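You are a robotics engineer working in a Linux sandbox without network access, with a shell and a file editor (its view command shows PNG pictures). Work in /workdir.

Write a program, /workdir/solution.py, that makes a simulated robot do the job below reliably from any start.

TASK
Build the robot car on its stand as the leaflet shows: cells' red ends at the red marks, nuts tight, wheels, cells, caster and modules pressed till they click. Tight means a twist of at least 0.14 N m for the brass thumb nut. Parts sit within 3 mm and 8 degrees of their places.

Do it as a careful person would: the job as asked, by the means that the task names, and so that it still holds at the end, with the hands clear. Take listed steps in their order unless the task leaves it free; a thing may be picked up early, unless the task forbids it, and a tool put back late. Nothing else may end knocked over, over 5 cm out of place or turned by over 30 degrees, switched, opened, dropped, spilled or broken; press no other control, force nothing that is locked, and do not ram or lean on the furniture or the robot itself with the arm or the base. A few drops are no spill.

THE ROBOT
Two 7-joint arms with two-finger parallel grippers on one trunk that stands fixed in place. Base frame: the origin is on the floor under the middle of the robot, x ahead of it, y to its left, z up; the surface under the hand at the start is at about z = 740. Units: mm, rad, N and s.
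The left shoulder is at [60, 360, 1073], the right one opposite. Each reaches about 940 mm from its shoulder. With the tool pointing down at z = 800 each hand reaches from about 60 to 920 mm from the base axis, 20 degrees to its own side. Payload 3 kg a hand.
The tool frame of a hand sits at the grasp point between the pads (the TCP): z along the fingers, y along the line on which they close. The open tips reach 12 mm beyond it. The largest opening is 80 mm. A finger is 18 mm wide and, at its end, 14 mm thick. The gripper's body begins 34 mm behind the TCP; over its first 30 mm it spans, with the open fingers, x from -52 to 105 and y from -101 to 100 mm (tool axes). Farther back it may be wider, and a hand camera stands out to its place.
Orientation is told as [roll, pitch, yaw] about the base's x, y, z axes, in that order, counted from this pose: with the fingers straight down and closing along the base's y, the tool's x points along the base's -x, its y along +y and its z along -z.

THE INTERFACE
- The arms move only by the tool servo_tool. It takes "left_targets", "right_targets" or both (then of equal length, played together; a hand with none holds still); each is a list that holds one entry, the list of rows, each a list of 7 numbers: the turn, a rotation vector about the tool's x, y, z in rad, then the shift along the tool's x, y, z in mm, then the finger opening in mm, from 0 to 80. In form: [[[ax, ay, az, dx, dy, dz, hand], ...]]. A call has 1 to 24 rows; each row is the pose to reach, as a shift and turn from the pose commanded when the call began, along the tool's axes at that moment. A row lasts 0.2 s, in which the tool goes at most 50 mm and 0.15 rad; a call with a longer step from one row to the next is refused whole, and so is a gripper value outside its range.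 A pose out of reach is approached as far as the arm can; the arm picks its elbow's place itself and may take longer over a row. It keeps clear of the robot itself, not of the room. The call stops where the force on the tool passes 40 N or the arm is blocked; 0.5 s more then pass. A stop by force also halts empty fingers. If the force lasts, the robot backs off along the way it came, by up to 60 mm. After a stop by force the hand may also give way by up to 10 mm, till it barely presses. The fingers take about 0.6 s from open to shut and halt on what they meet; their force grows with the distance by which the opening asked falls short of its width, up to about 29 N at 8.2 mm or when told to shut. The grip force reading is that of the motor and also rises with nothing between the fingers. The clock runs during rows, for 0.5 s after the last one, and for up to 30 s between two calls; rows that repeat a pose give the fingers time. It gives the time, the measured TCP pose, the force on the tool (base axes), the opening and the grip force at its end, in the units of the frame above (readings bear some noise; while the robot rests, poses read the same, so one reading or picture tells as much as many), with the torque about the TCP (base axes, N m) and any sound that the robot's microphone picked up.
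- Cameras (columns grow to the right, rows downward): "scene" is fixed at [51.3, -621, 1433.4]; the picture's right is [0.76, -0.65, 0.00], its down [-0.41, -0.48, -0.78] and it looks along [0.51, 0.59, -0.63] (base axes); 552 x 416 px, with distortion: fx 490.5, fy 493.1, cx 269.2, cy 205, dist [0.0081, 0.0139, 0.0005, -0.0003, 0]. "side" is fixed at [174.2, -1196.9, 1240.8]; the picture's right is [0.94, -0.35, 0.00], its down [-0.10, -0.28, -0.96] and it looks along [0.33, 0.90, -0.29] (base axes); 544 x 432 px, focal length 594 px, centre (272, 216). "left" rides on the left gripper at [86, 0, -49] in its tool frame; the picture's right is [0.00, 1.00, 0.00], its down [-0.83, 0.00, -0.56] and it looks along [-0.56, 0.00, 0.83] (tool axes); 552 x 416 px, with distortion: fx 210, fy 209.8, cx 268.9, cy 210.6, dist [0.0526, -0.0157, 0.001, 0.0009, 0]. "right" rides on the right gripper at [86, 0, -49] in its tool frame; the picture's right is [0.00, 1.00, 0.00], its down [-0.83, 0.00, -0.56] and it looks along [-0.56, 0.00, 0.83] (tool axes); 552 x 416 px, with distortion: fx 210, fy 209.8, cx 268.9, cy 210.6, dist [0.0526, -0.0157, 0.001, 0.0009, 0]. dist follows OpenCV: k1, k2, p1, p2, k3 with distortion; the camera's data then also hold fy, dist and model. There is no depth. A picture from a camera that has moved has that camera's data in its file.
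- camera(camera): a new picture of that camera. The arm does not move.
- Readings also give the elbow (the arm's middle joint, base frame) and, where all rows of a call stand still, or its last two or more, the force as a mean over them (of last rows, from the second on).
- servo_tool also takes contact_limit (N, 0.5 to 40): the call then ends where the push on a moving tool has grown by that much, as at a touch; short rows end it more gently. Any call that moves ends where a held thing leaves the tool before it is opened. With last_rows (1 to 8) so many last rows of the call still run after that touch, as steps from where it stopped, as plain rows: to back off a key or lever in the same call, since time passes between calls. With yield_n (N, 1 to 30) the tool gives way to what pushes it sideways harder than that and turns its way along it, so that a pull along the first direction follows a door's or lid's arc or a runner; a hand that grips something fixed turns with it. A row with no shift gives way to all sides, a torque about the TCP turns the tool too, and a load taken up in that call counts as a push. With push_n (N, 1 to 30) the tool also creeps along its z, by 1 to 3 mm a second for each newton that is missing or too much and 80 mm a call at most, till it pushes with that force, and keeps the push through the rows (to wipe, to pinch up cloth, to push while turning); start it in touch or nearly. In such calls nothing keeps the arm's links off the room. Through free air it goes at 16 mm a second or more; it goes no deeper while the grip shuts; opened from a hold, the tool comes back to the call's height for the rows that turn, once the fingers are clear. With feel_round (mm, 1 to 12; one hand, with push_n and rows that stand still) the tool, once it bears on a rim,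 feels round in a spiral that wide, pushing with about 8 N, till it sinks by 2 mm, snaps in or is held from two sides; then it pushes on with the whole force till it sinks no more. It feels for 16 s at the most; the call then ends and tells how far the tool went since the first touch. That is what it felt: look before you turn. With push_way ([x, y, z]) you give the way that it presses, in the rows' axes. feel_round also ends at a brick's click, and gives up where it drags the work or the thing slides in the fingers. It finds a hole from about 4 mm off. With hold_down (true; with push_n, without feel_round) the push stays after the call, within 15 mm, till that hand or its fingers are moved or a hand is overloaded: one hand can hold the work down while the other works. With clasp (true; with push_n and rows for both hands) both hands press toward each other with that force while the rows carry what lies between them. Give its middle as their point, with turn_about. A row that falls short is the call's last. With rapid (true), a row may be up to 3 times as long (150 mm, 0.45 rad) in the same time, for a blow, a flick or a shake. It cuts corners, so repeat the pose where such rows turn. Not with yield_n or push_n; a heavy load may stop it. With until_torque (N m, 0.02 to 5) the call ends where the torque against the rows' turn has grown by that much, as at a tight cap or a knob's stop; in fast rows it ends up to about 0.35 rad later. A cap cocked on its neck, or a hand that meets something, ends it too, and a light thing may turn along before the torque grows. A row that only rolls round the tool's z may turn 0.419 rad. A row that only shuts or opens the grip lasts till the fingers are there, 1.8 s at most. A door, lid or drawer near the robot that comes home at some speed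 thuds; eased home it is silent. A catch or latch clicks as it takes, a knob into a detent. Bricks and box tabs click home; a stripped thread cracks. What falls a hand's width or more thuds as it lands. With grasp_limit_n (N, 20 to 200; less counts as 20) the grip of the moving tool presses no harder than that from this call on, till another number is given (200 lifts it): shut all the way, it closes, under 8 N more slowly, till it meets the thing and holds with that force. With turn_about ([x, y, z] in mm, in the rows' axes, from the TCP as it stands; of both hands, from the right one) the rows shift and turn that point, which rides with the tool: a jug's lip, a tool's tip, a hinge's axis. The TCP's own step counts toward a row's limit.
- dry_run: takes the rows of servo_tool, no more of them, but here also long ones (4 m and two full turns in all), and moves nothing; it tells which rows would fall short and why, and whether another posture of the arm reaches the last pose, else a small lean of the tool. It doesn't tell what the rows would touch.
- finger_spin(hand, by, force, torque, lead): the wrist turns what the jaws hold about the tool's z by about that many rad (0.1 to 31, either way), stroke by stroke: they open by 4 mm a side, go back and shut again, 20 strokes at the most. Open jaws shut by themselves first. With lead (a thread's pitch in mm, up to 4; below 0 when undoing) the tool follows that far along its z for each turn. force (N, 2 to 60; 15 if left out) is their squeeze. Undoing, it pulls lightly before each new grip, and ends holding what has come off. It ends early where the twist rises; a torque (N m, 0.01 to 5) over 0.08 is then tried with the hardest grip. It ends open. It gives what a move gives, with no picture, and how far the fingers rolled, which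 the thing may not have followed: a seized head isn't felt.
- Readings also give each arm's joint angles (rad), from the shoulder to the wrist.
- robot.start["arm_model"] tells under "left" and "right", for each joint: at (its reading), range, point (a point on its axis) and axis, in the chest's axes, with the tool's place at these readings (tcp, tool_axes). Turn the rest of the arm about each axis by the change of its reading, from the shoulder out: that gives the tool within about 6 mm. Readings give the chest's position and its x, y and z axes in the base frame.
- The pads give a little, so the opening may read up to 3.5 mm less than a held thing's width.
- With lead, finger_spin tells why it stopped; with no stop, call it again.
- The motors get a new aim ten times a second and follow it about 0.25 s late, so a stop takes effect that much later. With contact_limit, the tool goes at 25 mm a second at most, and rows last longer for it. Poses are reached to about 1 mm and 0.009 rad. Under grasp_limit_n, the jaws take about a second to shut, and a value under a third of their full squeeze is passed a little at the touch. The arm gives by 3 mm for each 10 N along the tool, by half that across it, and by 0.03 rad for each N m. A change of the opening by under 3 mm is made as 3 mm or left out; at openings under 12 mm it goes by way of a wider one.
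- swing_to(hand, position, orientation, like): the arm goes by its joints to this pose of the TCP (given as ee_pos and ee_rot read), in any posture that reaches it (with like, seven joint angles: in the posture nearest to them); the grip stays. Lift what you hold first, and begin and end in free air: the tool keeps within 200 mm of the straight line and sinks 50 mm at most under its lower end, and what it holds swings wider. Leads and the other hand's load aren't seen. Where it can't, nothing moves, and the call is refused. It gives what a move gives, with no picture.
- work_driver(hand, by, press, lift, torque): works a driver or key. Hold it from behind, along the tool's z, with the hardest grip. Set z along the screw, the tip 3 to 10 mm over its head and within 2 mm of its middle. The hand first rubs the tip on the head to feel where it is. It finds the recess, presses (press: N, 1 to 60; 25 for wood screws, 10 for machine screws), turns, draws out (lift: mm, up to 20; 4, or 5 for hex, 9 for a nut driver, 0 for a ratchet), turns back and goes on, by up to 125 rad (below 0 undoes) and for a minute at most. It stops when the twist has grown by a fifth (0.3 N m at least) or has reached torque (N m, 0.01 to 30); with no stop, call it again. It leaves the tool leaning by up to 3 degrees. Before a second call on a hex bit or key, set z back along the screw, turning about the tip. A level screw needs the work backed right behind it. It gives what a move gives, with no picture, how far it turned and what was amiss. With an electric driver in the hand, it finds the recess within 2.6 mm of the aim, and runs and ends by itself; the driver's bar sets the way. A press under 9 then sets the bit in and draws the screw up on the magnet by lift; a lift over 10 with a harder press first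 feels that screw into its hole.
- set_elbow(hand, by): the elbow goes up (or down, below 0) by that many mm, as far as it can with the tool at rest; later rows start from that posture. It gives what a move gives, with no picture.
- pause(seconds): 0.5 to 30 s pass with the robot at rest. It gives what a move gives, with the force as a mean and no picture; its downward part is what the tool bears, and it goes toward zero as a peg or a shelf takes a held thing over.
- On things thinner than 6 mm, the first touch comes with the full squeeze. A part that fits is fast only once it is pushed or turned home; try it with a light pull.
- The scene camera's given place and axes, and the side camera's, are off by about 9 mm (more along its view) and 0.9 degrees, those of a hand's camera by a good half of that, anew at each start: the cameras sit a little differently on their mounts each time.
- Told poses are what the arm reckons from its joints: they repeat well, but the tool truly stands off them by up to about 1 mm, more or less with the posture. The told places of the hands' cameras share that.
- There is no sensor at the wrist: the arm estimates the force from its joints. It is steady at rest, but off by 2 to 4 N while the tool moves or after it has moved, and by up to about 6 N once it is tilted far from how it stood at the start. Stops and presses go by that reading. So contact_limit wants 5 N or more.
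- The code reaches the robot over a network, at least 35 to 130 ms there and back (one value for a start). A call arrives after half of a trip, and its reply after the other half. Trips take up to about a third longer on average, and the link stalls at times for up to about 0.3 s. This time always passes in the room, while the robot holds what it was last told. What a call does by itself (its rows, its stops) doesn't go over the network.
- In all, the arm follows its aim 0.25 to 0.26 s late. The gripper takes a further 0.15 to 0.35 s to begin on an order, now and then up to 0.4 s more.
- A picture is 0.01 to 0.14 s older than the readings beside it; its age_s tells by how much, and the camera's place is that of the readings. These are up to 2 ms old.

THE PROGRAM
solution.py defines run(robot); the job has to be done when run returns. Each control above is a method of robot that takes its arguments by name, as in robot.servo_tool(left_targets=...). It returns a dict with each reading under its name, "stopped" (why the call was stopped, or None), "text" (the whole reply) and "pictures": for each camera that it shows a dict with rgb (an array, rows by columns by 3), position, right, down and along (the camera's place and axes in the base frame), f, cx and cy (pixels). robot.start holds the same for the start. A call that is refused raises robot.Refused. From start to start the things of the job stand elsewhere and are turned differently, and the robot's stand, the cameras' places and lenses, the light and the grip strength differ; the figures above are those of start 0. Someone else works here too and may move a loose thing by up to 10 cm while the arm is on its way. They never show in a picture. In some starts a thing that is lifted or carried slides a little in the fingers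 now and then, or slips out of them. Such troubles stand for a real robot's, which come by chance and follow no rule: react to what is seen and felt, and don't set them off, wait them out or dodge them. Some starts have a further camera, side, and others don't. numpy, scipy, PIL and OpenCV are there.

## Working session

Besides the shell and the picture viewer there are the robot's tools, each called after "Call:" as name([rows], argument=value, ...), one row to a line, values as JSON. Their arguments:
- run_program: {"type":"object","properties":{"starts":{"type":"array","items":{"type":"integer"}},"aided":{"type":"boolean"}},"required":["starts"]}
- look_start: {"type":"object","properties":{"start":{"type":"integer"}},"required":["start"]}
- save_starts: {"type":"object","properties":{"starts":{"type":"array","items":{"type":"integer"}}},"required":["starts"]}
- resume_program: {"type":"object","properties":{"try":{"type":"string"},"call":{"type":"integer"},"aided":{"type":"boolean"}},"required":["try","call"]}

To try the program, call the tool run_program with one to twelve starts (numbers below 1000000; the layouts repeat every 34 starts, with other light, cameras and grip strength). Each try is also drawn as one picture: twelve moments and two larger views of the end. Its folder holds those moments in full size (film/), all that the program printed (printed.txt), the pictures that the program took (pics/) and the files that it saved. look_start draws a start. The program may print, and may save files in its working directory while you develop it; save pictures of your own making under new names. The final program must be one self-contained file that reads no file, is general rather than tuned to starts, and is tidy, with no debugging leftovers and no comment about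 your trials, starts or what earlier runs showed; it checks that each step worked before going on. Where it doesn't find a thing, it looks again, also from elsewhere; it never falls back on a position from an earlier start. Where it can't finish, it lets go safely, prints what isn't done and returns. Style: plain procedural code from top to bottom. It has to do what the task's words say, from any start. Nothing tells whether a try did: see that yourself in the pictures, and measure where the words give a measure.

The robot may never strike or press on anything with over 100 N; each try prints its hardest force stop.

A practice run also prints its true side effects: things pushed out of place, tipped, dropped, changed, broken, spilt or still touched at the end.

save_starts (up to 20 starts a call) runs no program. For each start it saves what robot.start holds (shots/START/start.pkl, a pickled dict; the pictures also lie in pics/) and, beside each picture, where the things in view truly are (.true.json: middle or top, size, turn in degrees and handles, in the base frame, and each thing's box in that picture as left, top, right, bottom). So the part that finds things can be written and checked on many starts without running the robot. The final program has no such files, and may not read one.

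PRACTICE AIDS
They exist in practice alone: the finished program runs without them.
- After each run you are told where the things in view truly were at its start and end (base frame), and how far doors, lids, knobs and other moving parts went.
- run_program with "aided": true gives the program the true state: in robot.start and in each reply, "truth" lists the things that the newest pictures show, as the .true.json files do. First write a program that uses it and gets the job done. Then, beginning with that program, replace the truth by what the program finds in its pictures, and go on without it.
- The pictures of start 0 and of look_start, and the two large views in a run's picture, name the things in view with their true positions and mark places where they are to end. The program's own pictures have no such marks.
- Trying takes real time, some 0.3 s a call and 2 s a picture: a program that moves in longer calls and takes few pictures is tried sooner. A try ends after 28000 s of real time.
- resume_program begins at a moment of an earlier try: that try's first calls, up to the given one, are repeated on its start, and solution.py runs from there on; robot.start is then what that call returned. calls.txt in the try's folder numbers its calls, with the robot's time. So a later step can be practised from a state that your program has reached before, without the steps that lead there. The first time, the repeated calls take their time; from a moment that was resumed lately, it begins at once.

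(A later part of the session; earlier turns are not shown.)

View /workdir/v/s0.png

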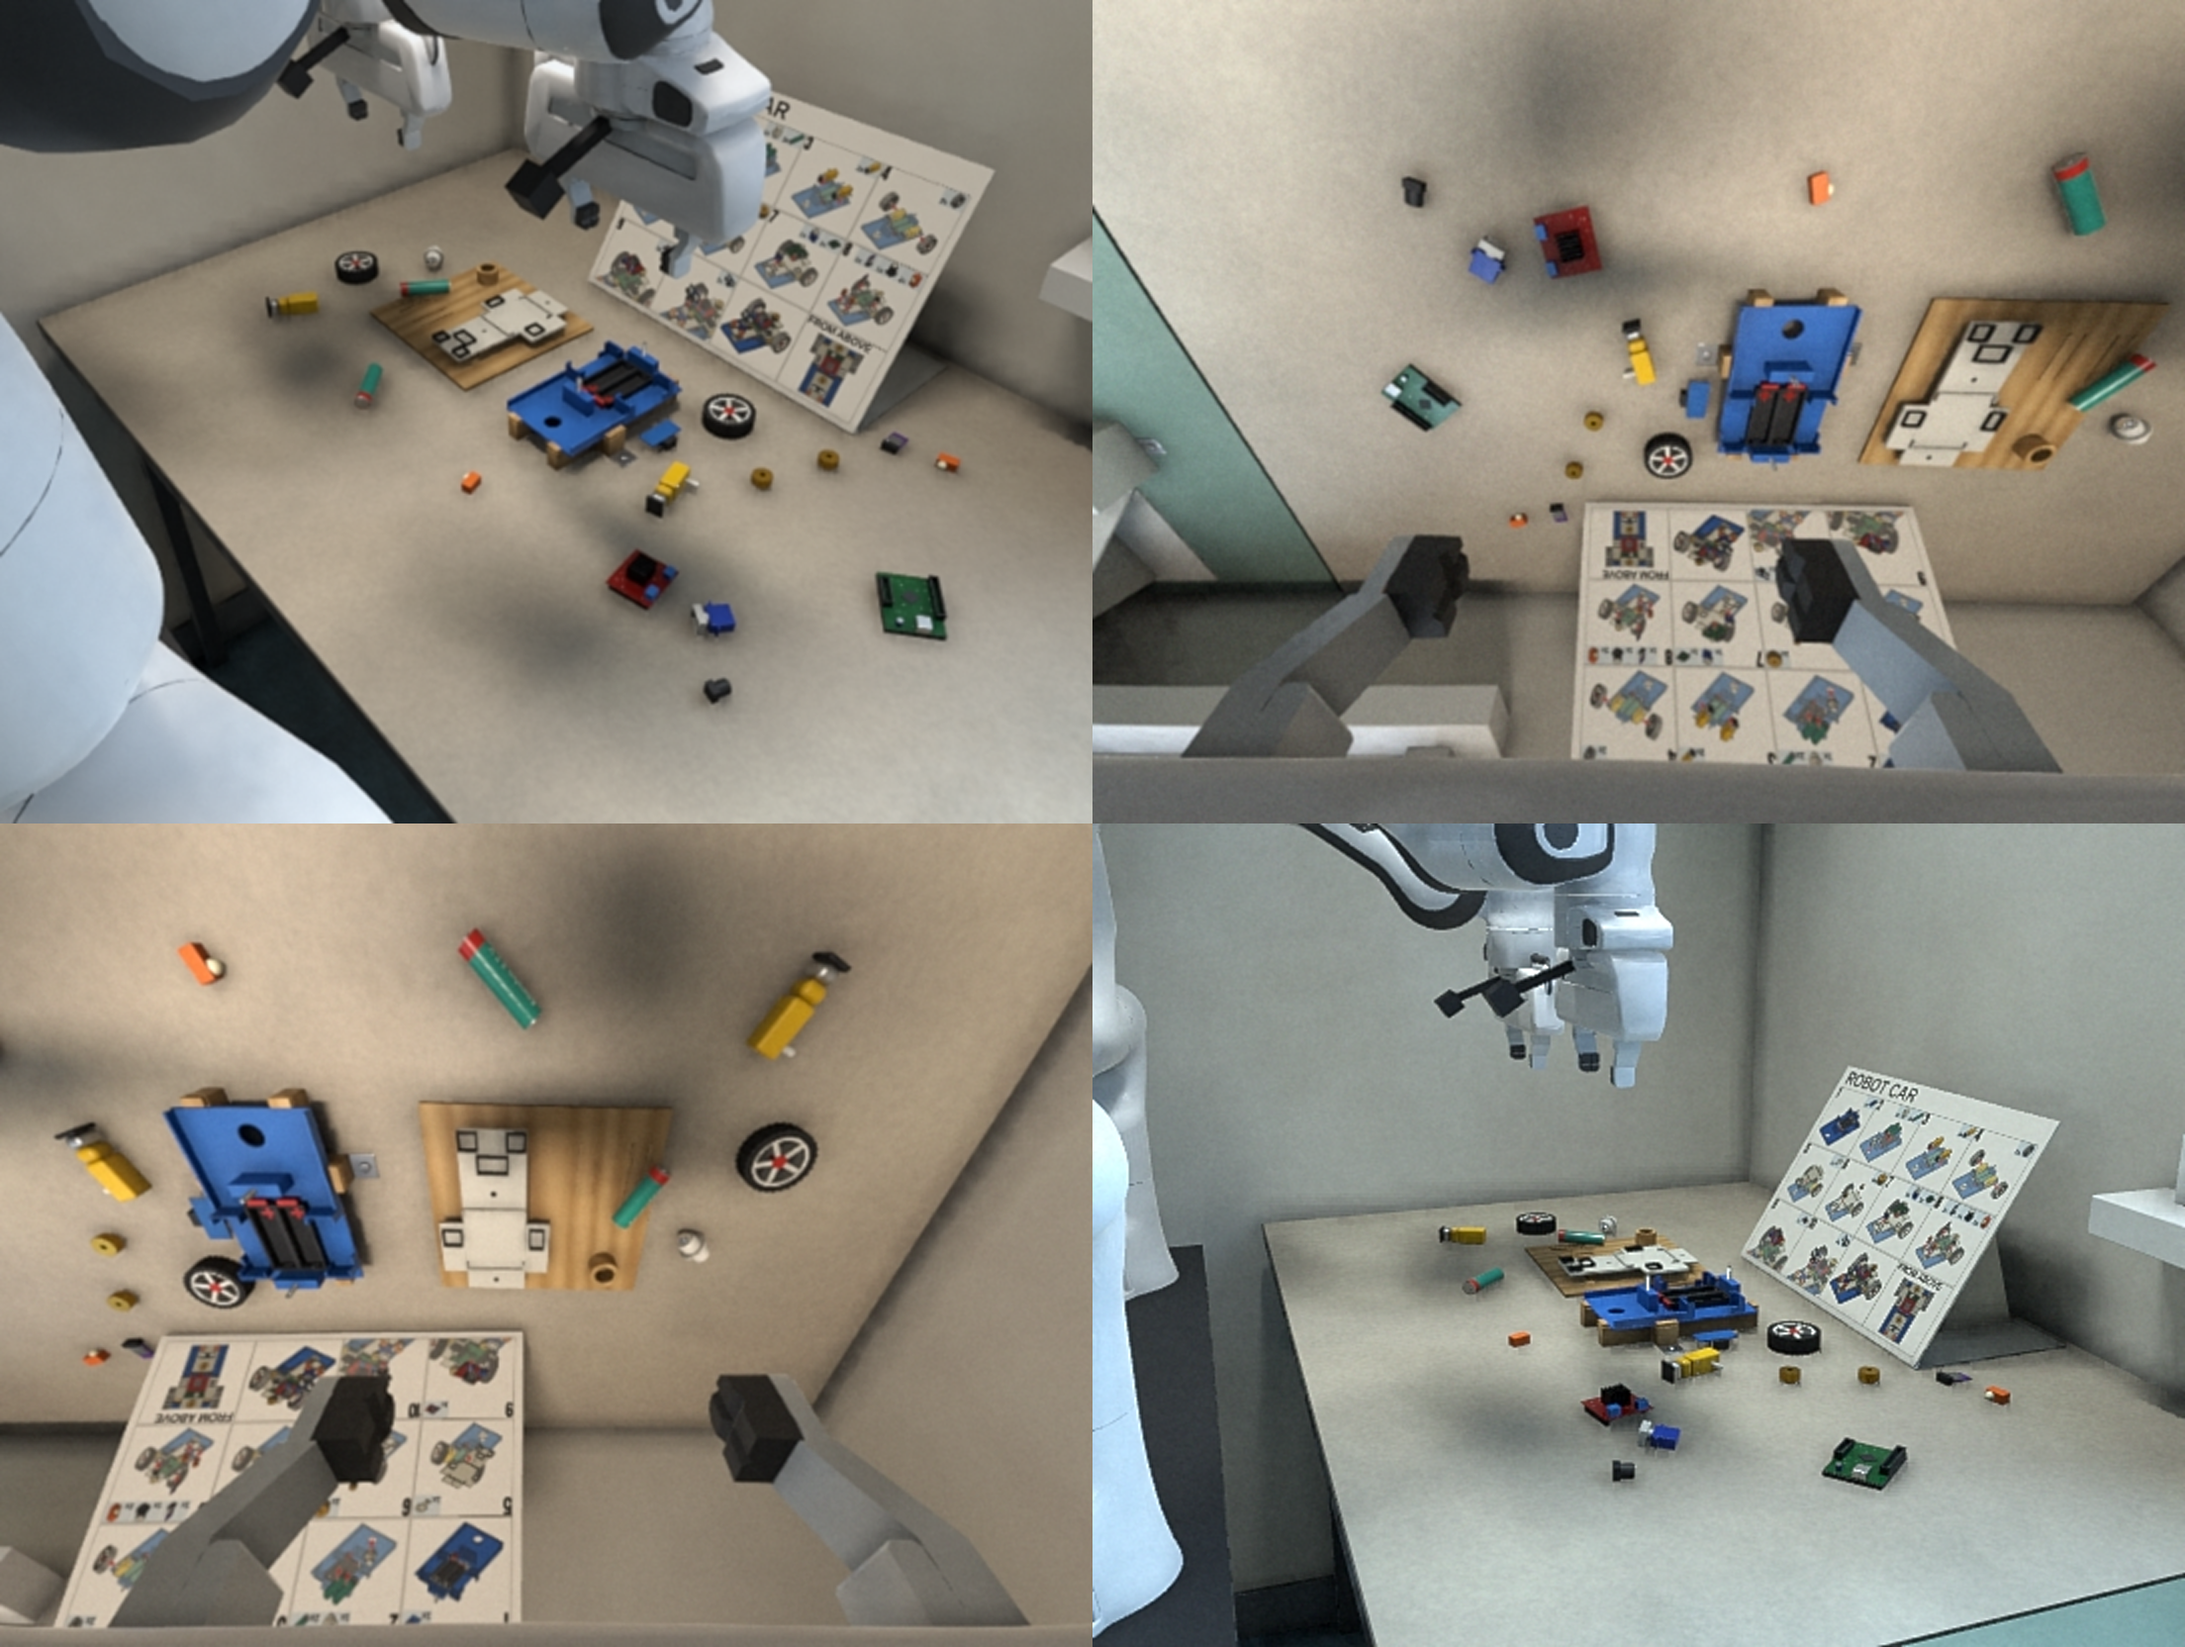

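View /workdir/v/scenes.png

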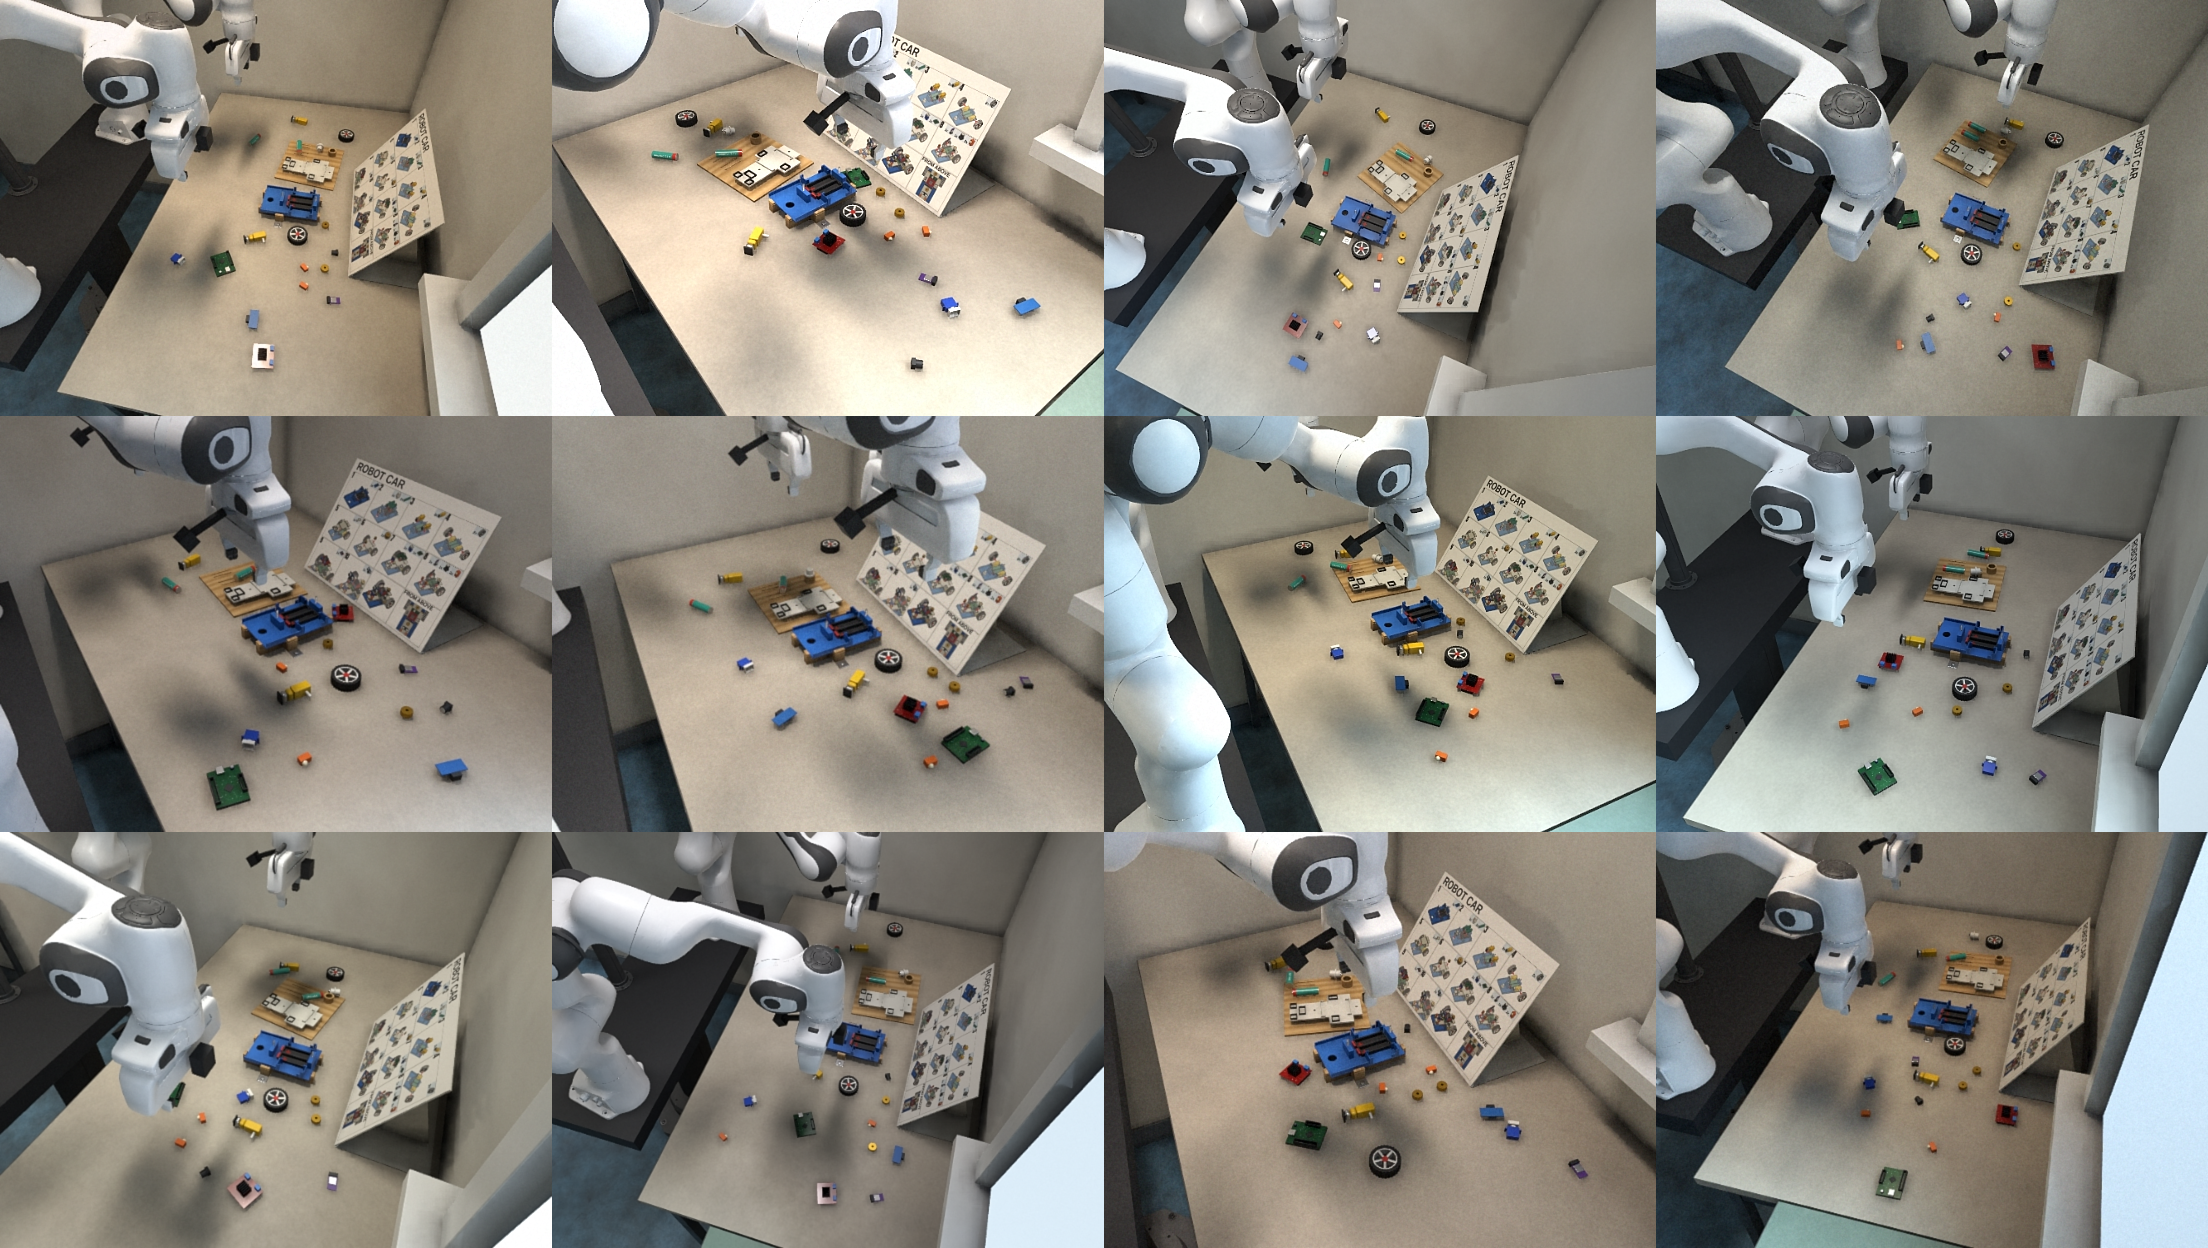

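```bash
cd /workdir; cat > tab.py <<'E'
import json,glob,collections
D=collections.defaultdict(list)
for s in range(34):
    seen={}
    for f in glob.glob(f'shots/{s}/pics/*.true.json'):
        j=json.load(open(f))
        for k in j:
            if k not in('time_s','things'): print('key',k)
        for t in j['things']:
            seen[(t['name'],tuple(t.get('centre',t.get('top'))))]=t
    for (n,c),t in seen.items():
        D[n].append((s,t))
for n,l in D.items():
    print('==',n,len(l),set(tuple(t['size']) for s,t in l),set(k for s,t in l for k in t))
    import numpy as np
    c=np.array([t['centre'] for s,t in l]); print(' range',c.min(0),c.max(0))
    print(' tilt',collections.Counter((t['tilt'],int(t['centre'][2]),tuple(map(int,t['foot_top_z']))) for s,t in l).most_common())
    print(' yaw',sorted(int(t['yaw']) for s,t in l))
E
python3 tab.py
```

```text
== gear motor 68 {(64.0, 22.0, 33.0)} {'yaw', 'tilt', 'centre', 'box', 'size', 'foot_top_z', 'name'}
 range [ 479. -295.  751.] [761. 536. 751.]
 tilt [((90, 751, (740, 762)), 68)]
 yaw [-36, -34, -33, -32, -29, -29, -26, -25, -25, -25, -25, -23, -23, -22, -22, -22, -20, -17, -17, -16, -15, -15, -14, -12, -10, -8, -7, -6, -6, -6, -4, -3, -3, -2, 0, 1, 1, 4, 4, 5, 6, 7, 7, 7, 7, 12, 12, 13, 13, 14, 14, 14, 15, 16, 17, 17, 18, 19, 23, 26, 26, 26, 26, 31, 33, 35, 35, 36]
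== upper deck 34 {(104.0, 170.0, 9.0)} {'yaw', 'tilt', 'centre', 'box', 'size', 'foot_top_z', 'name'}
 range [542.  88. 762.] [801. 258. 762.]
 tilt [((0, 762, (758, 767)), 34)]
 yaw [-114, -112, -107, -107, -103, -102, -101, -100, -99, -99, -97, -96, -95, -95, -95, -94, -94, -94, -92, -92, -90, -90, -90, -88, -88, -87, -87, -86, -86, -85, -84, -84, -79, -73]
== lithium cell 68 {(18.0, 65.0, 18.0)} {'yaw', 'tilt', 'centre', 'box', 'size', 'foot_top_z', 'name'}
 range [397. 124. 749.] [760. 434. 757.]
 tilt [((0, 749, (740, 758)), 23), ((3, 755, (746, 765)), 18), ((11, 757, (746, 768)), 2), ((2, 756, (746, 767)), 2), ((18, 757, (744, 770)), 1), ((2, 757, (746, 767)), 1), ((88, 755, (746, 765)), 1), ((12, 756, (744, 768)), 1), ((65, 749, (737, 761)), 1), ((159, 749, (737, 761)), 1), ((167, 755, (744, 766)), 1), ((124, 755, (742, 768)), 1), ((34, 755, (742, 768)), 1), ((92, 749, (740, 759)), 1), ((9, 749, (739, 760)), 1), ((6, 749, (739, 759)), 1), ((77, 749, (738, 760)), 1), ((175, 749, (739, 759)), 1), ((34, 749, (736, 762)), 1), ((101, 749, (738, 760)), 1), ((13, 753, (738, 767)), 1), ((35, 756, (742, 770)), 1), ((14, 753, (738, 767)), 1), ((11, 755, (744, 766)), 1), ((79, 755, (744, 766)), 1), ((8, 753, (740, 767)), 1), ((11, 755, (744, 767)), 1)]
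 yaw [-172, -155, -150, -141, -136, -122, -120, -114, -114, -114, -112, -107, -106, -103, -102, -101, -99, -99, -99, -97, -95, -95, -94, -87, -86, -86, -85, -84, -84, -82, -81, -73, -73, -59, -54, -47, -25, -25, -20, -15, -14, 8, 10, 19, 30, 31, 39, 42, 60, 78, 82, 84, 86, 90, 93, 107, 115, 125, 127, 133, 135, 143, 146, 149, 153, 155, 156, 158]
== ball caster 34 {(28.0, 28.0, 35.0)} {'yaw', 'tilt', 'centre', 'box', 'size', 'foot_top_z', 'name'}
 range [598. 191. 752.] [860. 429. 765.]
 tilt [((90, 760, (746, 774)), 11), ((90, 754, (740, 768)), 4), ((90, 760, (742, 777)), 3), ((90, 760, (745, 775)), 3), ((90, 760, (741, 779)), 2), ((0, 765, (748, 783)), 2), ((110, 754, (735, 774)), 1), ((109, 754, (732, 776)), 1), ((90, 760, (742, 778)), 1), ((90, 760, (746, 775)), 1), ((90, 754, (738, 770)), 1), ((65, 752, (730, 774)), 1), ((65, 752, (731, 774)), 1), ((90, 754, (739, 769)), 1), ((90, 760, (743, 777)), 1)]
 yaw [-151, -137, -135, -132, -129, -128, -124, -109, -93, -92, -90, -88, -62, -61, -51, -29, -21, -4, 9, 49, 56, 57, 59, 71, 74, 79, 89, 97, 98, 101, 107, 117, 154, 177]
== car wheel 68 {(58.0, 58.0, 20.0)} {'yaw', 'tilt', 'centre', 'box', 'size', 'foot_top_z', 'name'}
 range [ 540. -351.  750.] [942. 523. 750.]
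 tilt [((0, 750, (740, 760)), 68)]
 yaw [-170, -170, -167, -161, -155, -150, -146, -143, -133, -130, -124, -124, -122, -112, -107, -107, -105, -105, -105, -103, -102, -99, -97, -93, -81, -78, -73, -71, -67, -65, -60, -59, -49, -37, -35, -32, -26, -22, -21, -15, -15, -14, 8, 22, 23, 36, 52, 67, 67, 76, 78, 86, 90, 95, 98, 114, 117, 143, 157, 158, 161, 163, 166, 169, 171, 173, 175, 178]
== brass thumb nut 68 {(21.0, 21.0, 14.0)} {'yaw', 'tilt', 'centre', 'box', 'size', 'foot_top_z', 'name'}
 range [ 680. -390.  747.] [890.  77. 747.]
 tilt [((0, 747, (740, 754)), 68)]
 yaw [-172, -169, -162, -160, -158, -156, -151, -146, -146, -138, -129, -126, -120, -119, -119, -118, -117, -117, -116, -115, -112, -109, -109, -107, -105, -94, -72, -63, -61, -52, -44, -38, -37, -35, -31, -17, -16, -6, -3, 12, 32, 32, 35, 35, 36, 37, 42, 48, 54, 62, 63, 74, 75, 77, 94, 102, 104, 105, 115, 122, 126, 130, 141, 152, 160, 173, 178, 179]
== car controller 34 {(53.0, 67.0, 15.0)} {'yaw', 'tilt', 'centre', 'box', 'size', 'foot_top_z', 'name'}
 range [ 358. -534.  747.] [934.  49. 747.]
 tilt [((0, 747, (740, 755)), 34)]
 yaw [-178, -164, -155, -147, -143, -129, -112, -98, -90, -83, -81, -64, -47, -15, -12, -7, -7, -6, 1, 27, 28, 32, 49, 52, 52, 69, 98, 111, 121, 124, 125, 130, 173, 176]
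== steering servo 34 {(31.0, 17.0, 34.0)} {'yaw', 'tilt', 'centre', 'box', 'size', 'foot_top_z', 'name'}
 range [ 420. -537.  747.] [899.  21. 747.]
 tilt [((85, 747, (738, 757)), 34)]
 yaw [-178, -168, -155, -153, -123, -101, -78, -77, -66, -49, -43, -22, -19, -12, -11, -4, 11, 34, 53, 58, 60, 63, 69, 69, 98, 101, 120, 126, 127, 127, 140, 143, 144, 175]
== headlamp 68 {(12.0, 18.0, 21.0)} {'yaw', 'tilt', 'centre', 'box', 'size', 'foot_top_z', 'name'}
 range [ 390. -489.  746.] [921.  -1. 746.]
 tilt [((90, 746, (740, 752)), 68)]
 yaw [-173, -166, -155, -154, -154, -152, -150, -148, -143, -125, -123, -119, -118, -115, -110, -104, -103, -103, -100, -99, -99, -95, -94, -82, -78, -65, -63, -53, -51, -43, -35, -34, -32, -32, -8, 2, 3, 6, 8, 12, 17, 24, 26, 37, 41, 52, 55, 55, 60, 66, 79, 79, 86, 86, 91, 101, 103, 104, 108, 113, 114, 129, 135, 140, 147, 152, 156, 176]
== car buzzer 34 {(14.0, 14.0, 19.0)} {'yaw', 'tilt', 'centre', 'box', 'size', 'foot_top_z', 'name'}
 range [ 386. -505.  747.] [875. -13. 747.]
 tilt [((90, 747, (740, 754)), 34)]
 yaw [-177, -174, -171, -127, -122, -121, -94, -83, -83, -80, -73, -64, -63, -62, -45, -31, -27, -21, -20, -18, -13, -12, -10, 4, 60, 75, 93, 98, 124, 138, 140, 146, 170, 176]
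== radio module 34 {(10.0, 18.0, 33.0)} {'yaw', 'tilt', 'centre', 'box', 'size', 'foot_top_z', 'name'}
 range [ 616. -493.  744.] [ 933. -133.  744.]
 tilt [((95, 744, (738, 751)), 34)]
 yaw [-177, -158, -157, -125, -117, -100, -94, -90, -86, -80, -71, -57, -30, -17, 8, 10, 12, 23, 26, 45, 47, 48, 58, 59, 65, 65, 75, 91, 101, 113, 115, 119, 145, 167]
```

```bash
cd /workdir; mkdir -p dev; cat > dev/base0.py <<'E'
import numpy as np, cv2, time, pickle, os
from scipy.spatial.transform import Rotation as Rot
R0=np.diag([-1.,1,-1])
def rot_of(rpy): return Rot.from_euler('xyz',rpy).as_matrix()@R0
def rpy_of(R): return Rot.from_matrix(R@R0).as_euler('xyz')
class S: pass
def init(robot):
    S.robot=robot; S.r=robot.start; S.gap={h:S.r[h+'_finger_gap'] for h in('left','right')}
def pose(h): return np.array(S.r[h+'_ee_pos']),rot_of(S.r[h+'_ee_rot'])
def move(h,p,R=None,gap=None,step=45,astep=0.14,hold=1,**kw):
    if gap is not None: S.gap[h]=gap
    while True:
        p0,Ra=pose(h)
        if R is None: R=Ra
        d=Ra.T@(np.array(p)-p0); a=Rot.from_matrix(Ra.T@R).as_rotvec()
        n=max(1,int(np.ceil(max(np.linalg.norm(d)/step,np.linalg.norm(a)/astep))))
        m=min(n,24-hold)
        rows=[list(a*(i+1)/n)+list(d*(i+1)/n)+[S.gap[h]] for i in range(m)]
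        rows+=[rows[-1]]*hold
        S.r=S.robot.servo_tool(**{h+'_targets':[[list(map(float,r)) for r in rows]]},**kw)
        if m==n or S.r['stopped']: break
    if S.r['stopped']: print('STOP',S.r['stopped'])
    return S.r
def snap(c):
    r=S.robot.camera(camera=c); return r['pictures'][c]
E
cat dev/base0.py > solution.py; cat >> solution.py <<'E'
def run(robot):
    init(robot)
    print(os.getcwd(), [a for a in dir(robot) if not a.startswith('_')])
    print(robot.start.get('truth'))
    t=time.time()
    r=move('left',[450,350,1050])
    print(time.time()-t); print(r['text']); print(r.keys(), r['pictures'].keys())
    R=rot_of([0,-0.45,0])
    for y in (-150,-50,50):
        t=time.time()
        r=move('right',[730,y,990],R)
        print(time.time()-t);t=time.time()
        p=snap('right')
        print(time.time()-t)
    print(r['text'])
    r=move('right',[700,-50,900],rot_of([0,0,0]))
    p=snap('right')
    print(r.get('truth'))
E
```

```text
(no output)
```

Call:
run_program(starts=[0], aided=true)

```text
start 0: the program ran to its end; ended at 8 s after 9 calls; force stops 0; side effects: none; picture: runs/003_start0/film.png
truly, at the start (base frame, mm): gear motor middle [509.0, 393.0, 751.0], turned -29.0 degrees; gear motor middle [622.0, -168.0, 751.0], turned 16.0 degrees; upper deck middle [671.0, 167.0, 762.0], turned -92.0 degrees; lithium cell middle [651.0, 301.0, 757.0], turned -120.0 degrees; lithium cell middle [486.0, 182.0, 749.0], turned -47.0 degrees; ball caster middle [709.0, 360.0, 754.0], turned -132.0 degrees; car wheel middle [618.0, 413.0, 750.0], turned -81.0 degrees; car wheel middle [756.0, -125.0, 750.0], turned 114.0 degrees; brass thumb nut middle [706.0, -212.0, 747.0], turned -146.0 degrees; brass thumb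 nut middle [781.0, -240.0, 747.0], turned -72.0 degrees; car controller middle [680.0, -402.0, 747.0], turned 130.0 degrees; steering servo middle [531.0, -298.0, 747.0], turned -123.0 degrees; headlamp middle [476.0, -17.0, 746.0], turned 101.0 degrees; headlamp middle [871.0, -324.0, 746.0], turned -173.0 degrees; car buzzer middle [479.0, -348.0, 747.0], turned -18.0 degrees; radio module middle [863.0, -267.0, 744.0], turned 8.0 degrees
truly, at the end (base frame, mm): gear motor middle [509.0, 393.0, 751.0], turned -29.0 degrees; gear motor middle [622.0, -168.0, 751.0], turned 16.0 degrees; upper deck middle [671.0, 167.0, 762.0], turned -92.0 degrees; lithium cell middle [651.0, 301.0, 757.0], turned -120.0 degrees; lithium cell middle [486.0, 182.0, 749.0], turned -47.0 degrees; ball caster middle [709.0, 360.0, 754.0], turned -132.0 degrees; car wheel middle [618.0, 413.0, 750.0], turned -81.0 degrees; car wheel middle [756.0, -125.0, 750.0], turned 114.0 degrees; brass thumb nut middle [706.0, -212.0, 747.0], turned -146.0 degrees; brass thumb nut middle [781.0, -240.0, 747.0], turned -72.0 degrees; car controller middle [680.0, -402.0, 747.0], turned 130.0 degrees; steering servo middle [531.0, -298.0, 747.0], turned -123.0 degrees; headlamp middle [476.0, -17.0, 746.0], turned 101.0 degrees; headlamp middle [871.0, -324.0, 746.0], turned -173.0 degrees; car buzzer middle [479.0, -348.0, 747.0], turned -18.0 degrees; radio module middle [863.0, -267.0, 744.0], turned 8.0 degrees
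9, 0.841]
right_elbow: [276.1, -220.9, 1275.0]
right joints allow a turn about the tool's z of: [1.745, -4.712]
chest position: [-0.1, 0.1, 1073.0]
chest axes: [[1.0, 0.0001, 0.0], [-0.0001, 1.0, 0.0], [0.0, 0.0, 1.0]]
[{'name': 'gear motor', 'centre': [509.0, 393.0, 751.0], 'size': [64.0, 22.0, 33.0], 'yaw': -29.0, 'tilt': 90, 'foot_top_z': [740.0, 762.0]}, {'name': 'gear motor', 'centre': [622.0, -168.0, 751.0], 'size': [64.0, 22.0, 33.0], 'yaw': 16.0, 'tilt': 90, 'foot_top_z': [740.0, 762.0]}, {'name': 'upper deck', 'centre': [671.0, 167.0, 762.0], 'size': [104.0, 170.0, 9.0], 'yaw': -92.0, 'tilt': 0, 'foot_top_z': [758.0, 767.0]}, {'name': 'lithium cell', 'centre': [651.0, 301.0, 757.0], 'size': [18.0, 65.0, 18.0], 'yaw': -120.0, 'tilt': 18, 'foot_top_z': [744.0, 770.0]}, {'name': 'lithium cell', 'centre': [486.0, 182.0, 749.0], 'size': [18.0, 65.0, 18.0], 'yaw': -47.0, 'tilt': 0, 'foot_top_z': [740.0, 758.0]}, {'name': 'ball caster', 'centre': [709.0, 360.0, 754.0], 'size': [28.0, 28.0, 35.0], 'yaw': -132.0, 'tilt': 90, 'foot_top_z': [740.0, 768.0]}, {'name': 'car wheel', 'centre': [618.0, 413.0, 750.0], 'size': [58.0, 58.0, 20.0], 'yaw': -81.0, 'tilt': 0, 'foot_top_z': [740.0, 760.0]}, {'name': 'car wheel', 'centre': [756.0, -125.0, 750.0], 'size': [58.0, 58.0, 20.0], 'yaw': 114.0, 'tilt': 0, 'foot_top_z': [740.0, 760.0]}, {'name': 'brass thumb nut', 'centre': [706.0, -212.0, 747.0], 'size': [21.0, 21.0, 14.0], 'yaw': -146.0, 'tilt': 0, 'foot_top_z': [740.0, 754.0]}, {'name': 'brass thumb nut', 'centre': [781.0, -240.0, 747.0], 'size': [21.0, 21.0, 14.0], 'yaw': -72.0, 'tilt': 0, 'foot_top_z': [740.0, 754.0]}, {'name': 'car controller', 'centre': [680.0, -402.0, 747.0], 'size': [53.0, 67.0, 15.0], 'yaw': 130.0, 'tilt': 0, 'foot_top_z': [740.0, 755.0]}, {'name': 'steering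 servo', 'centre': [531.0, -298.0, 747.0], 'size': [31.0, 17.0, 34.0], 'yaw': -123.0, 'tilt': 85, 'foot_top_z': [738.0, 757.0]}, {'name': 'headlamp', 'centre': [476.0, -17.0, 746.0], 'size': [12.0, 18.0, 21.0], 'yaw': 101.0, 'tilt': 90, 'foot_top_z': [740.0, 752.0]}, {'name': 'headlamp', 'centre': [871.0, -324.0, 746.0], 'size': [12.0, 18.0, 21.0], 'yaw': -173.0, 'tilt': 90, 'foot_top_z': [740.0, 752.0]}, {'name': 'car buzzer', 'centre': [479.0, -348.0, 747.0], 'size': [14.0, 14.0, 19.0], 'yaw': -18.0, 'tilt': 90, 'foot_top_z': [740.0, 754.0]}, {'name': 'radio module', 'centre': [863.0, -267.0, 744.0], 'size': [10.0, 18.0, 33.0], 'yaw': 8.0, 'tilt': 95, 'foot_top_z': [738.0, 751.0]}]
```

```bash
cd /workdir; ls -R runs/003_start0; cat runs/003_start0/calls.txt; grep -v "^\[{'name" runs/003_start0/printed.txt
```

```text
runs/003_start0:
calls.txt
film
film.png
pics
printed.txt
solution.py

runs/003_start0/film:
00_0s.png
01_0s.png
02_0s.png
03_7s.png
04_7s.png
05_7s.png
06_7s.png
07_7s.png
08_7s.png
09_8s.png
10_8s.png
11_8s.png

runs/003_start0/pics:
000_left.json
000_left.png
000_right.json
000_right.png
000_scene.json
000_scene.png
000_side.json
000_side.png
003_right.json
003_right.png
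005_right.json
005_right.png
008_right.json
008_right.png
010_right.json
010_right.png
1 1.7 s servo_tool
2 3.5 s servo_tool
3 3.6 s camera
4 4.9 s servo_tool
5 5.0 s camera
6 6.5 s servo_tool
7 6.6 s camera
8 8.2 s servo_tool
9 8.2 s camera
/workdir/runs/003_start0 ['Refused', 'start']
1.3125228881835938
t: 1.7
left_ee_pos: [449.4, 350.0, 1050.1]
left_ee_rot: [0.0, 0.0, 0.0]
left_force: [1.0, 1.0, -0.2]
left_moment: [-0.08, 0.06, 0.03]
left_finger_gap: 79.9
left_gripper_force: 0.1
left_joint angles: [0.079, -0.463, -0.051, 2.597, -0.026, 1.007, 0.047]
left_elbow: [-6.9, 369.9, 1393.1]
right_ee_pos: [524.4, -171.6, 1078.7]
right_ee_rot: [0.0, 0.0, 0.0]
right_force: [0.5, 0.0, 0.4]
right_moment: [-0.12, -0.04, -0.01]
right_finger_gap: 79.9
right_gripper_force: 0.0
right_joint angles: [0.279, -0.143, 0.103, 2.213, 0.017, 1.07, 0.372]
right_elbow: [91.9, -342.0, 1397.0]
left joints allow a turn about the tool's z of: [4.538, -2.967]
chest position: [-0.2, 0.1, 1073.0]
chest axes: [[1.0, 0.0001, 0.0], [-0.0001, 1.0, 0.0], [0.0, 0.0, 1.0]]
dict_keys(['stopped', 'text', 't', 'left_ee_pos', 'left_ee_rot', 'left_force', 'left_moment', 'left_finger_gap', 'left_gripper_force', 'left_joint angles', 'left_elbow', 'right_ee_pos', 'right_ee_rot', 'right_force', 'right_moment', 'right_finger_gap', 'right_gripper_force', 'right_joint angles', 'right_elbow', "left joints allow a turn about the tool's z of", 'chest position', 'chest axes', 'truth', 'pictures']) dict_keys([])
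1.3767616748809814
1.0077638626098633
1.1094744205474854
0.9533536434173584
1.201291799545288
1.3571860790252686
t: 6.5
left_ee_pos: [449.7, 350.3, 1049.7]
left_ee_rot: [0.0, 0.0, 0.0]
left_force: [0.1, 1.4, 0.1]
left_moment: [0.01, -0.08, -0.02]
left_finger_gap: 79.9
left_gripper_force: 0.1
left_joint angles: [0.079, -0.461, -0.051, 2.595, -0.026, 1.005, 0.047]
left_elbow: [-5.9, 369.0, 1393.0]
right_ee_pos: [729.6, 49.5, 990.1]
right_ee_rot: [-0.002, -0.454, 0.003]
right_force: [0.9, -1.0, 0.3]
right_moment: [0.03, 0.04, 0.17]
right_finger_gap: 79.9
right_gripper_force: 0.1
right_joint angles: [0.567, 0.648, 0.014, 1.457, -0.401, 0.689, 0.841]
right_elbow: [276.1, -220.9, 1275.0]
right joints allow a turn about the tool's z of: [1.745, -4.712]
chest position: [-0.1, 0.1, 1073.0]
chest axes: [[1.0, 0.0001, 0.0], [-0.0001, 1.0, 0.0], [0.0, 0.0, 1.0]]
```

View /workdir/runs/003_start0/film.png

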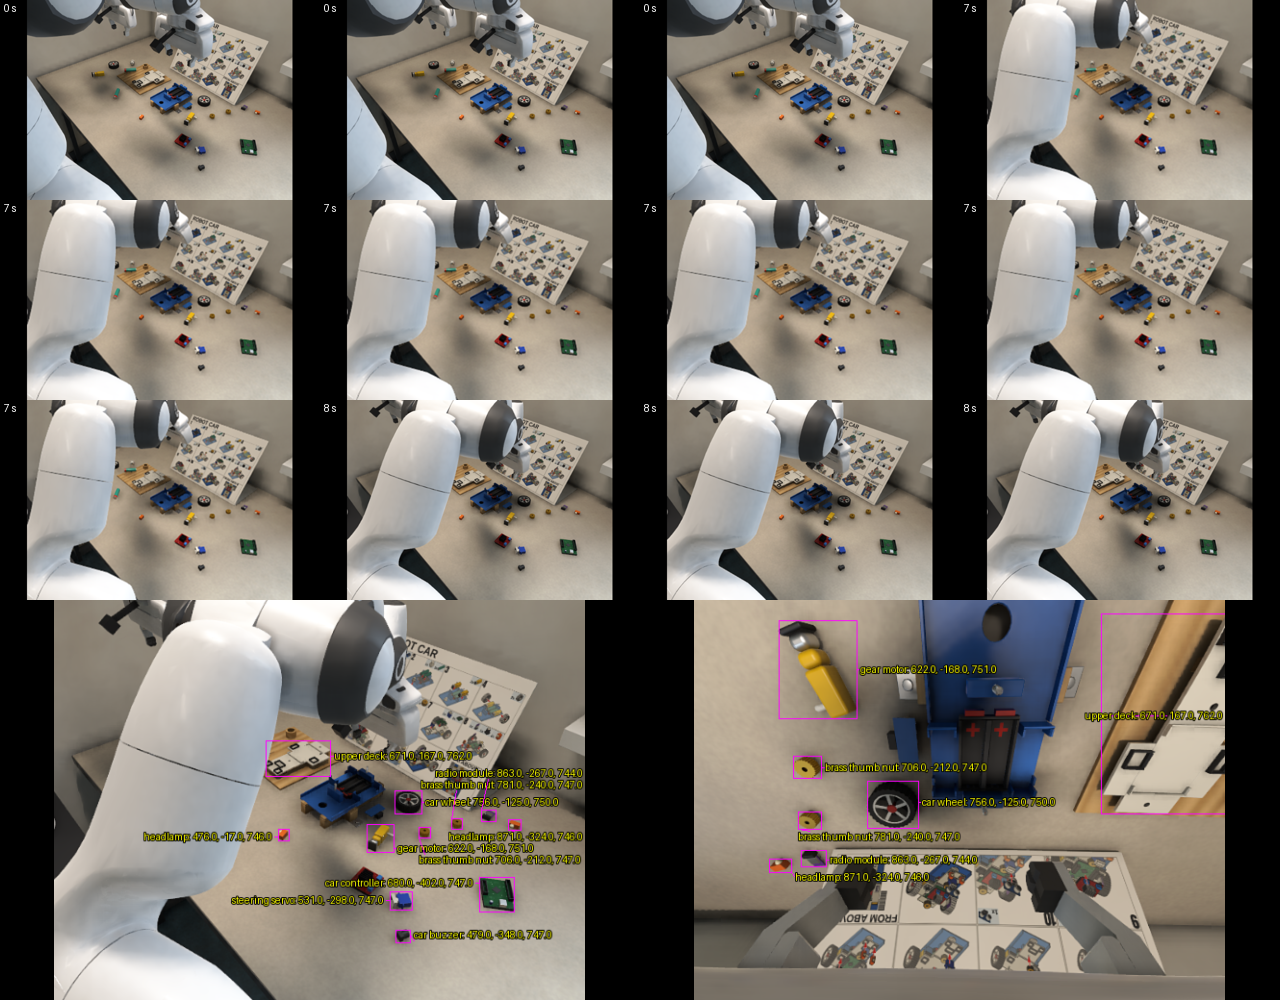

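```bash
cd /workdir; python3 -c "
import cv2,numpy as np
ims=[cv2.imread(f'runs/003_start0/pics/{c}_right.png')[::-1,::-1] for c in ('003','005','008','010')]
ims=[cv2.resize(i,(828,624),interpolation=cv2.INTER_CUBIC) for i in ims]
cv2.imwrite(f'v/a.png',np.vstack([np.hstack(ims[:2]),np.hstack(ims[2:])]))
"; cat runs/003_start0/pics/005_right.json
```

```text
{"position": [630.7, -49.1, 995.8], "right": [-0.0027, 1.0, -0.004], "down": [0.4972, 0.0048, 0.8676], "along": [0.8676, 0.0004, -0.4972], "f": 210.0, "cx": 268.9, "cy": 210.6, "fy": 209.8, "dist": [0.0526, -0.0157, 0.001, 0.0009, 0], "model": "radial", "age_s": 0.103}
```

View /workdir/v/a.png

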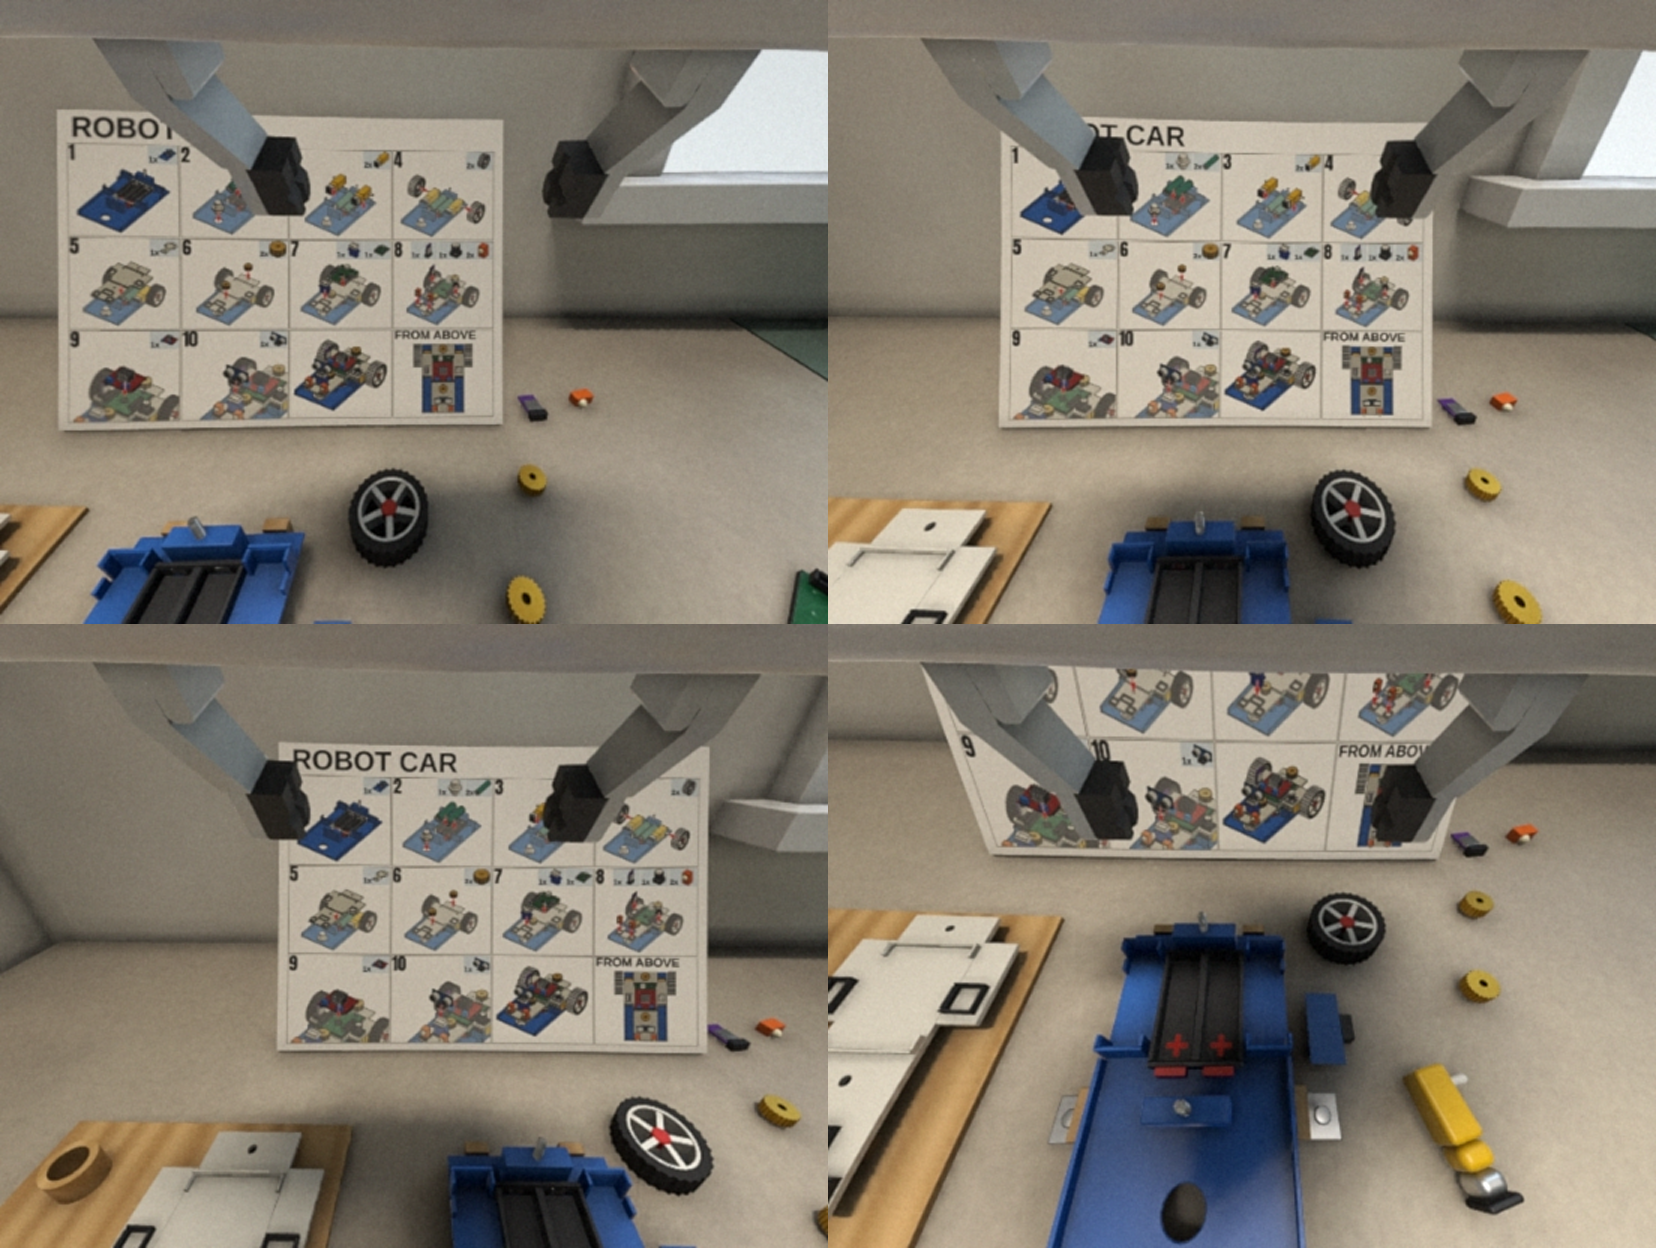

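```bash
cd /workdir; cat > dev/geo.py <<'E'
import numpy as np, cv2, json
def load(path):
    c=json.load(open(path.replace('.png','.json')))
    c={k:(np.array(v) if isinstance(v,list) else v) for k,v in c.items()}
    c['rgb']=cv2.imread(path)[:,:,::-1].copy()
    return c
def KD(c):
    return np.array([[c['f'],0,c['cx']],[0,c.get('fy',c['f']),c['cy']],[0,0,1.]]),np.array(c.get('dist',np.zeros(5)),float)
def axes(c): return np.array([c['right'],c['down'],c['along']])
def rays(c,uv):
    K,D=KD(c); n=cv2.undistortPoints(np.array(uv,float).reshape(-1,1,2),K,D).reshape(-1,2)
    return np.c_[n,np.ones(len(n))]@axes(c)
def proj(c,P):
    K,D=KD(c); q=(np.array(P,float).reshape(-1,3)-c['position'])@axes(c).T
    return cv2.projectPoints(q,np.zeros(3),np.zeros(3),K,D)[0].reshape(-1,2)
def onz(c,uv,z):
    d=rays(c,uv); return c['position']+d*((z-c['position'][2])/d[:,2:3])
def tri(obs):
    A=np.zeros((3,3));b=np.zeros(3)
    for c,uv in obs:
        d=rays(c,uv)[0];d/=np.linalg.norm(d);M=np.eye(3)-np.outer(d,d);A+=M;b+=M@c['position']
    return np.linalg.solve(A,b)
E
cd dev; python3 -c "
from geo import *
a=load('../runs/003_start0/pics/003_right.png');b=load('../runs/003_start0/pics/008_right.png')
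f=lambda x,y:(551-x/1.5,415-y/1.5)
for p,q in [((58,429),(278,1052-624)),((503,424),(707,1052-624)),((56,109),(279,742-624)),((503,120),(709,747-624))]:
    print(tri([(a,f(*p)),(b,f(*q))]))
"
```

```text
[837.27740458 186.47373071 746.13044748]
[ 849.60349186 -229.84199346  733.23022381]
[987.9236069  188.13258708 999.76879367]
[ 999.7047379  -229.72949586  994.74153661]
```

```bash
cd /workdir; cat >> dev/base0.py <<'E'
CAMP=np.array([86.,0,-49]); CAMZ=np.array([-0.5625,0,0.8268])
def look(h,target,R,dist):
    c=np.array(target)-dist*R@CAMZ
    move(h,c-R@CAMP,R,hold=2)
    return snap(h)
E
cat dev/base0.py > solution.py; cat >> solution.py <<'E'
def run(robot):
    init(robot)
    r=move('left',[450,400,1050])
    R=rot_of([0,-0.45,0])
    up=np.array([0.505,0,0.863])
    for v in (215,130,45):
        ys=(130,30,-70,-170)
        for y in (ys if v!=130 else ys[::-1]):
            t=np.array([843-0.03*(y+20),y,740])+up*(v+25)
            look('right',t,R,122)
    # the other gripper
    move('right',[650,-150,1000],rot_of([0,0,0]))
    move('left',[600,130,1000],rot_of([0,0,0]))
    move('right',[600,-190,1000],rot_of([0,-0.95,1.5708]))
    snap('right'); snap('scene'); snap('side')
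    move('left',[600,130,1000],rot_of([0,0,1.5708]))
    snap('right')
    move('left',[600,130,1000],rot_of([0,0,-1.5708]),gap=20)
    snap('right')
E
```

```text
(no output)
```

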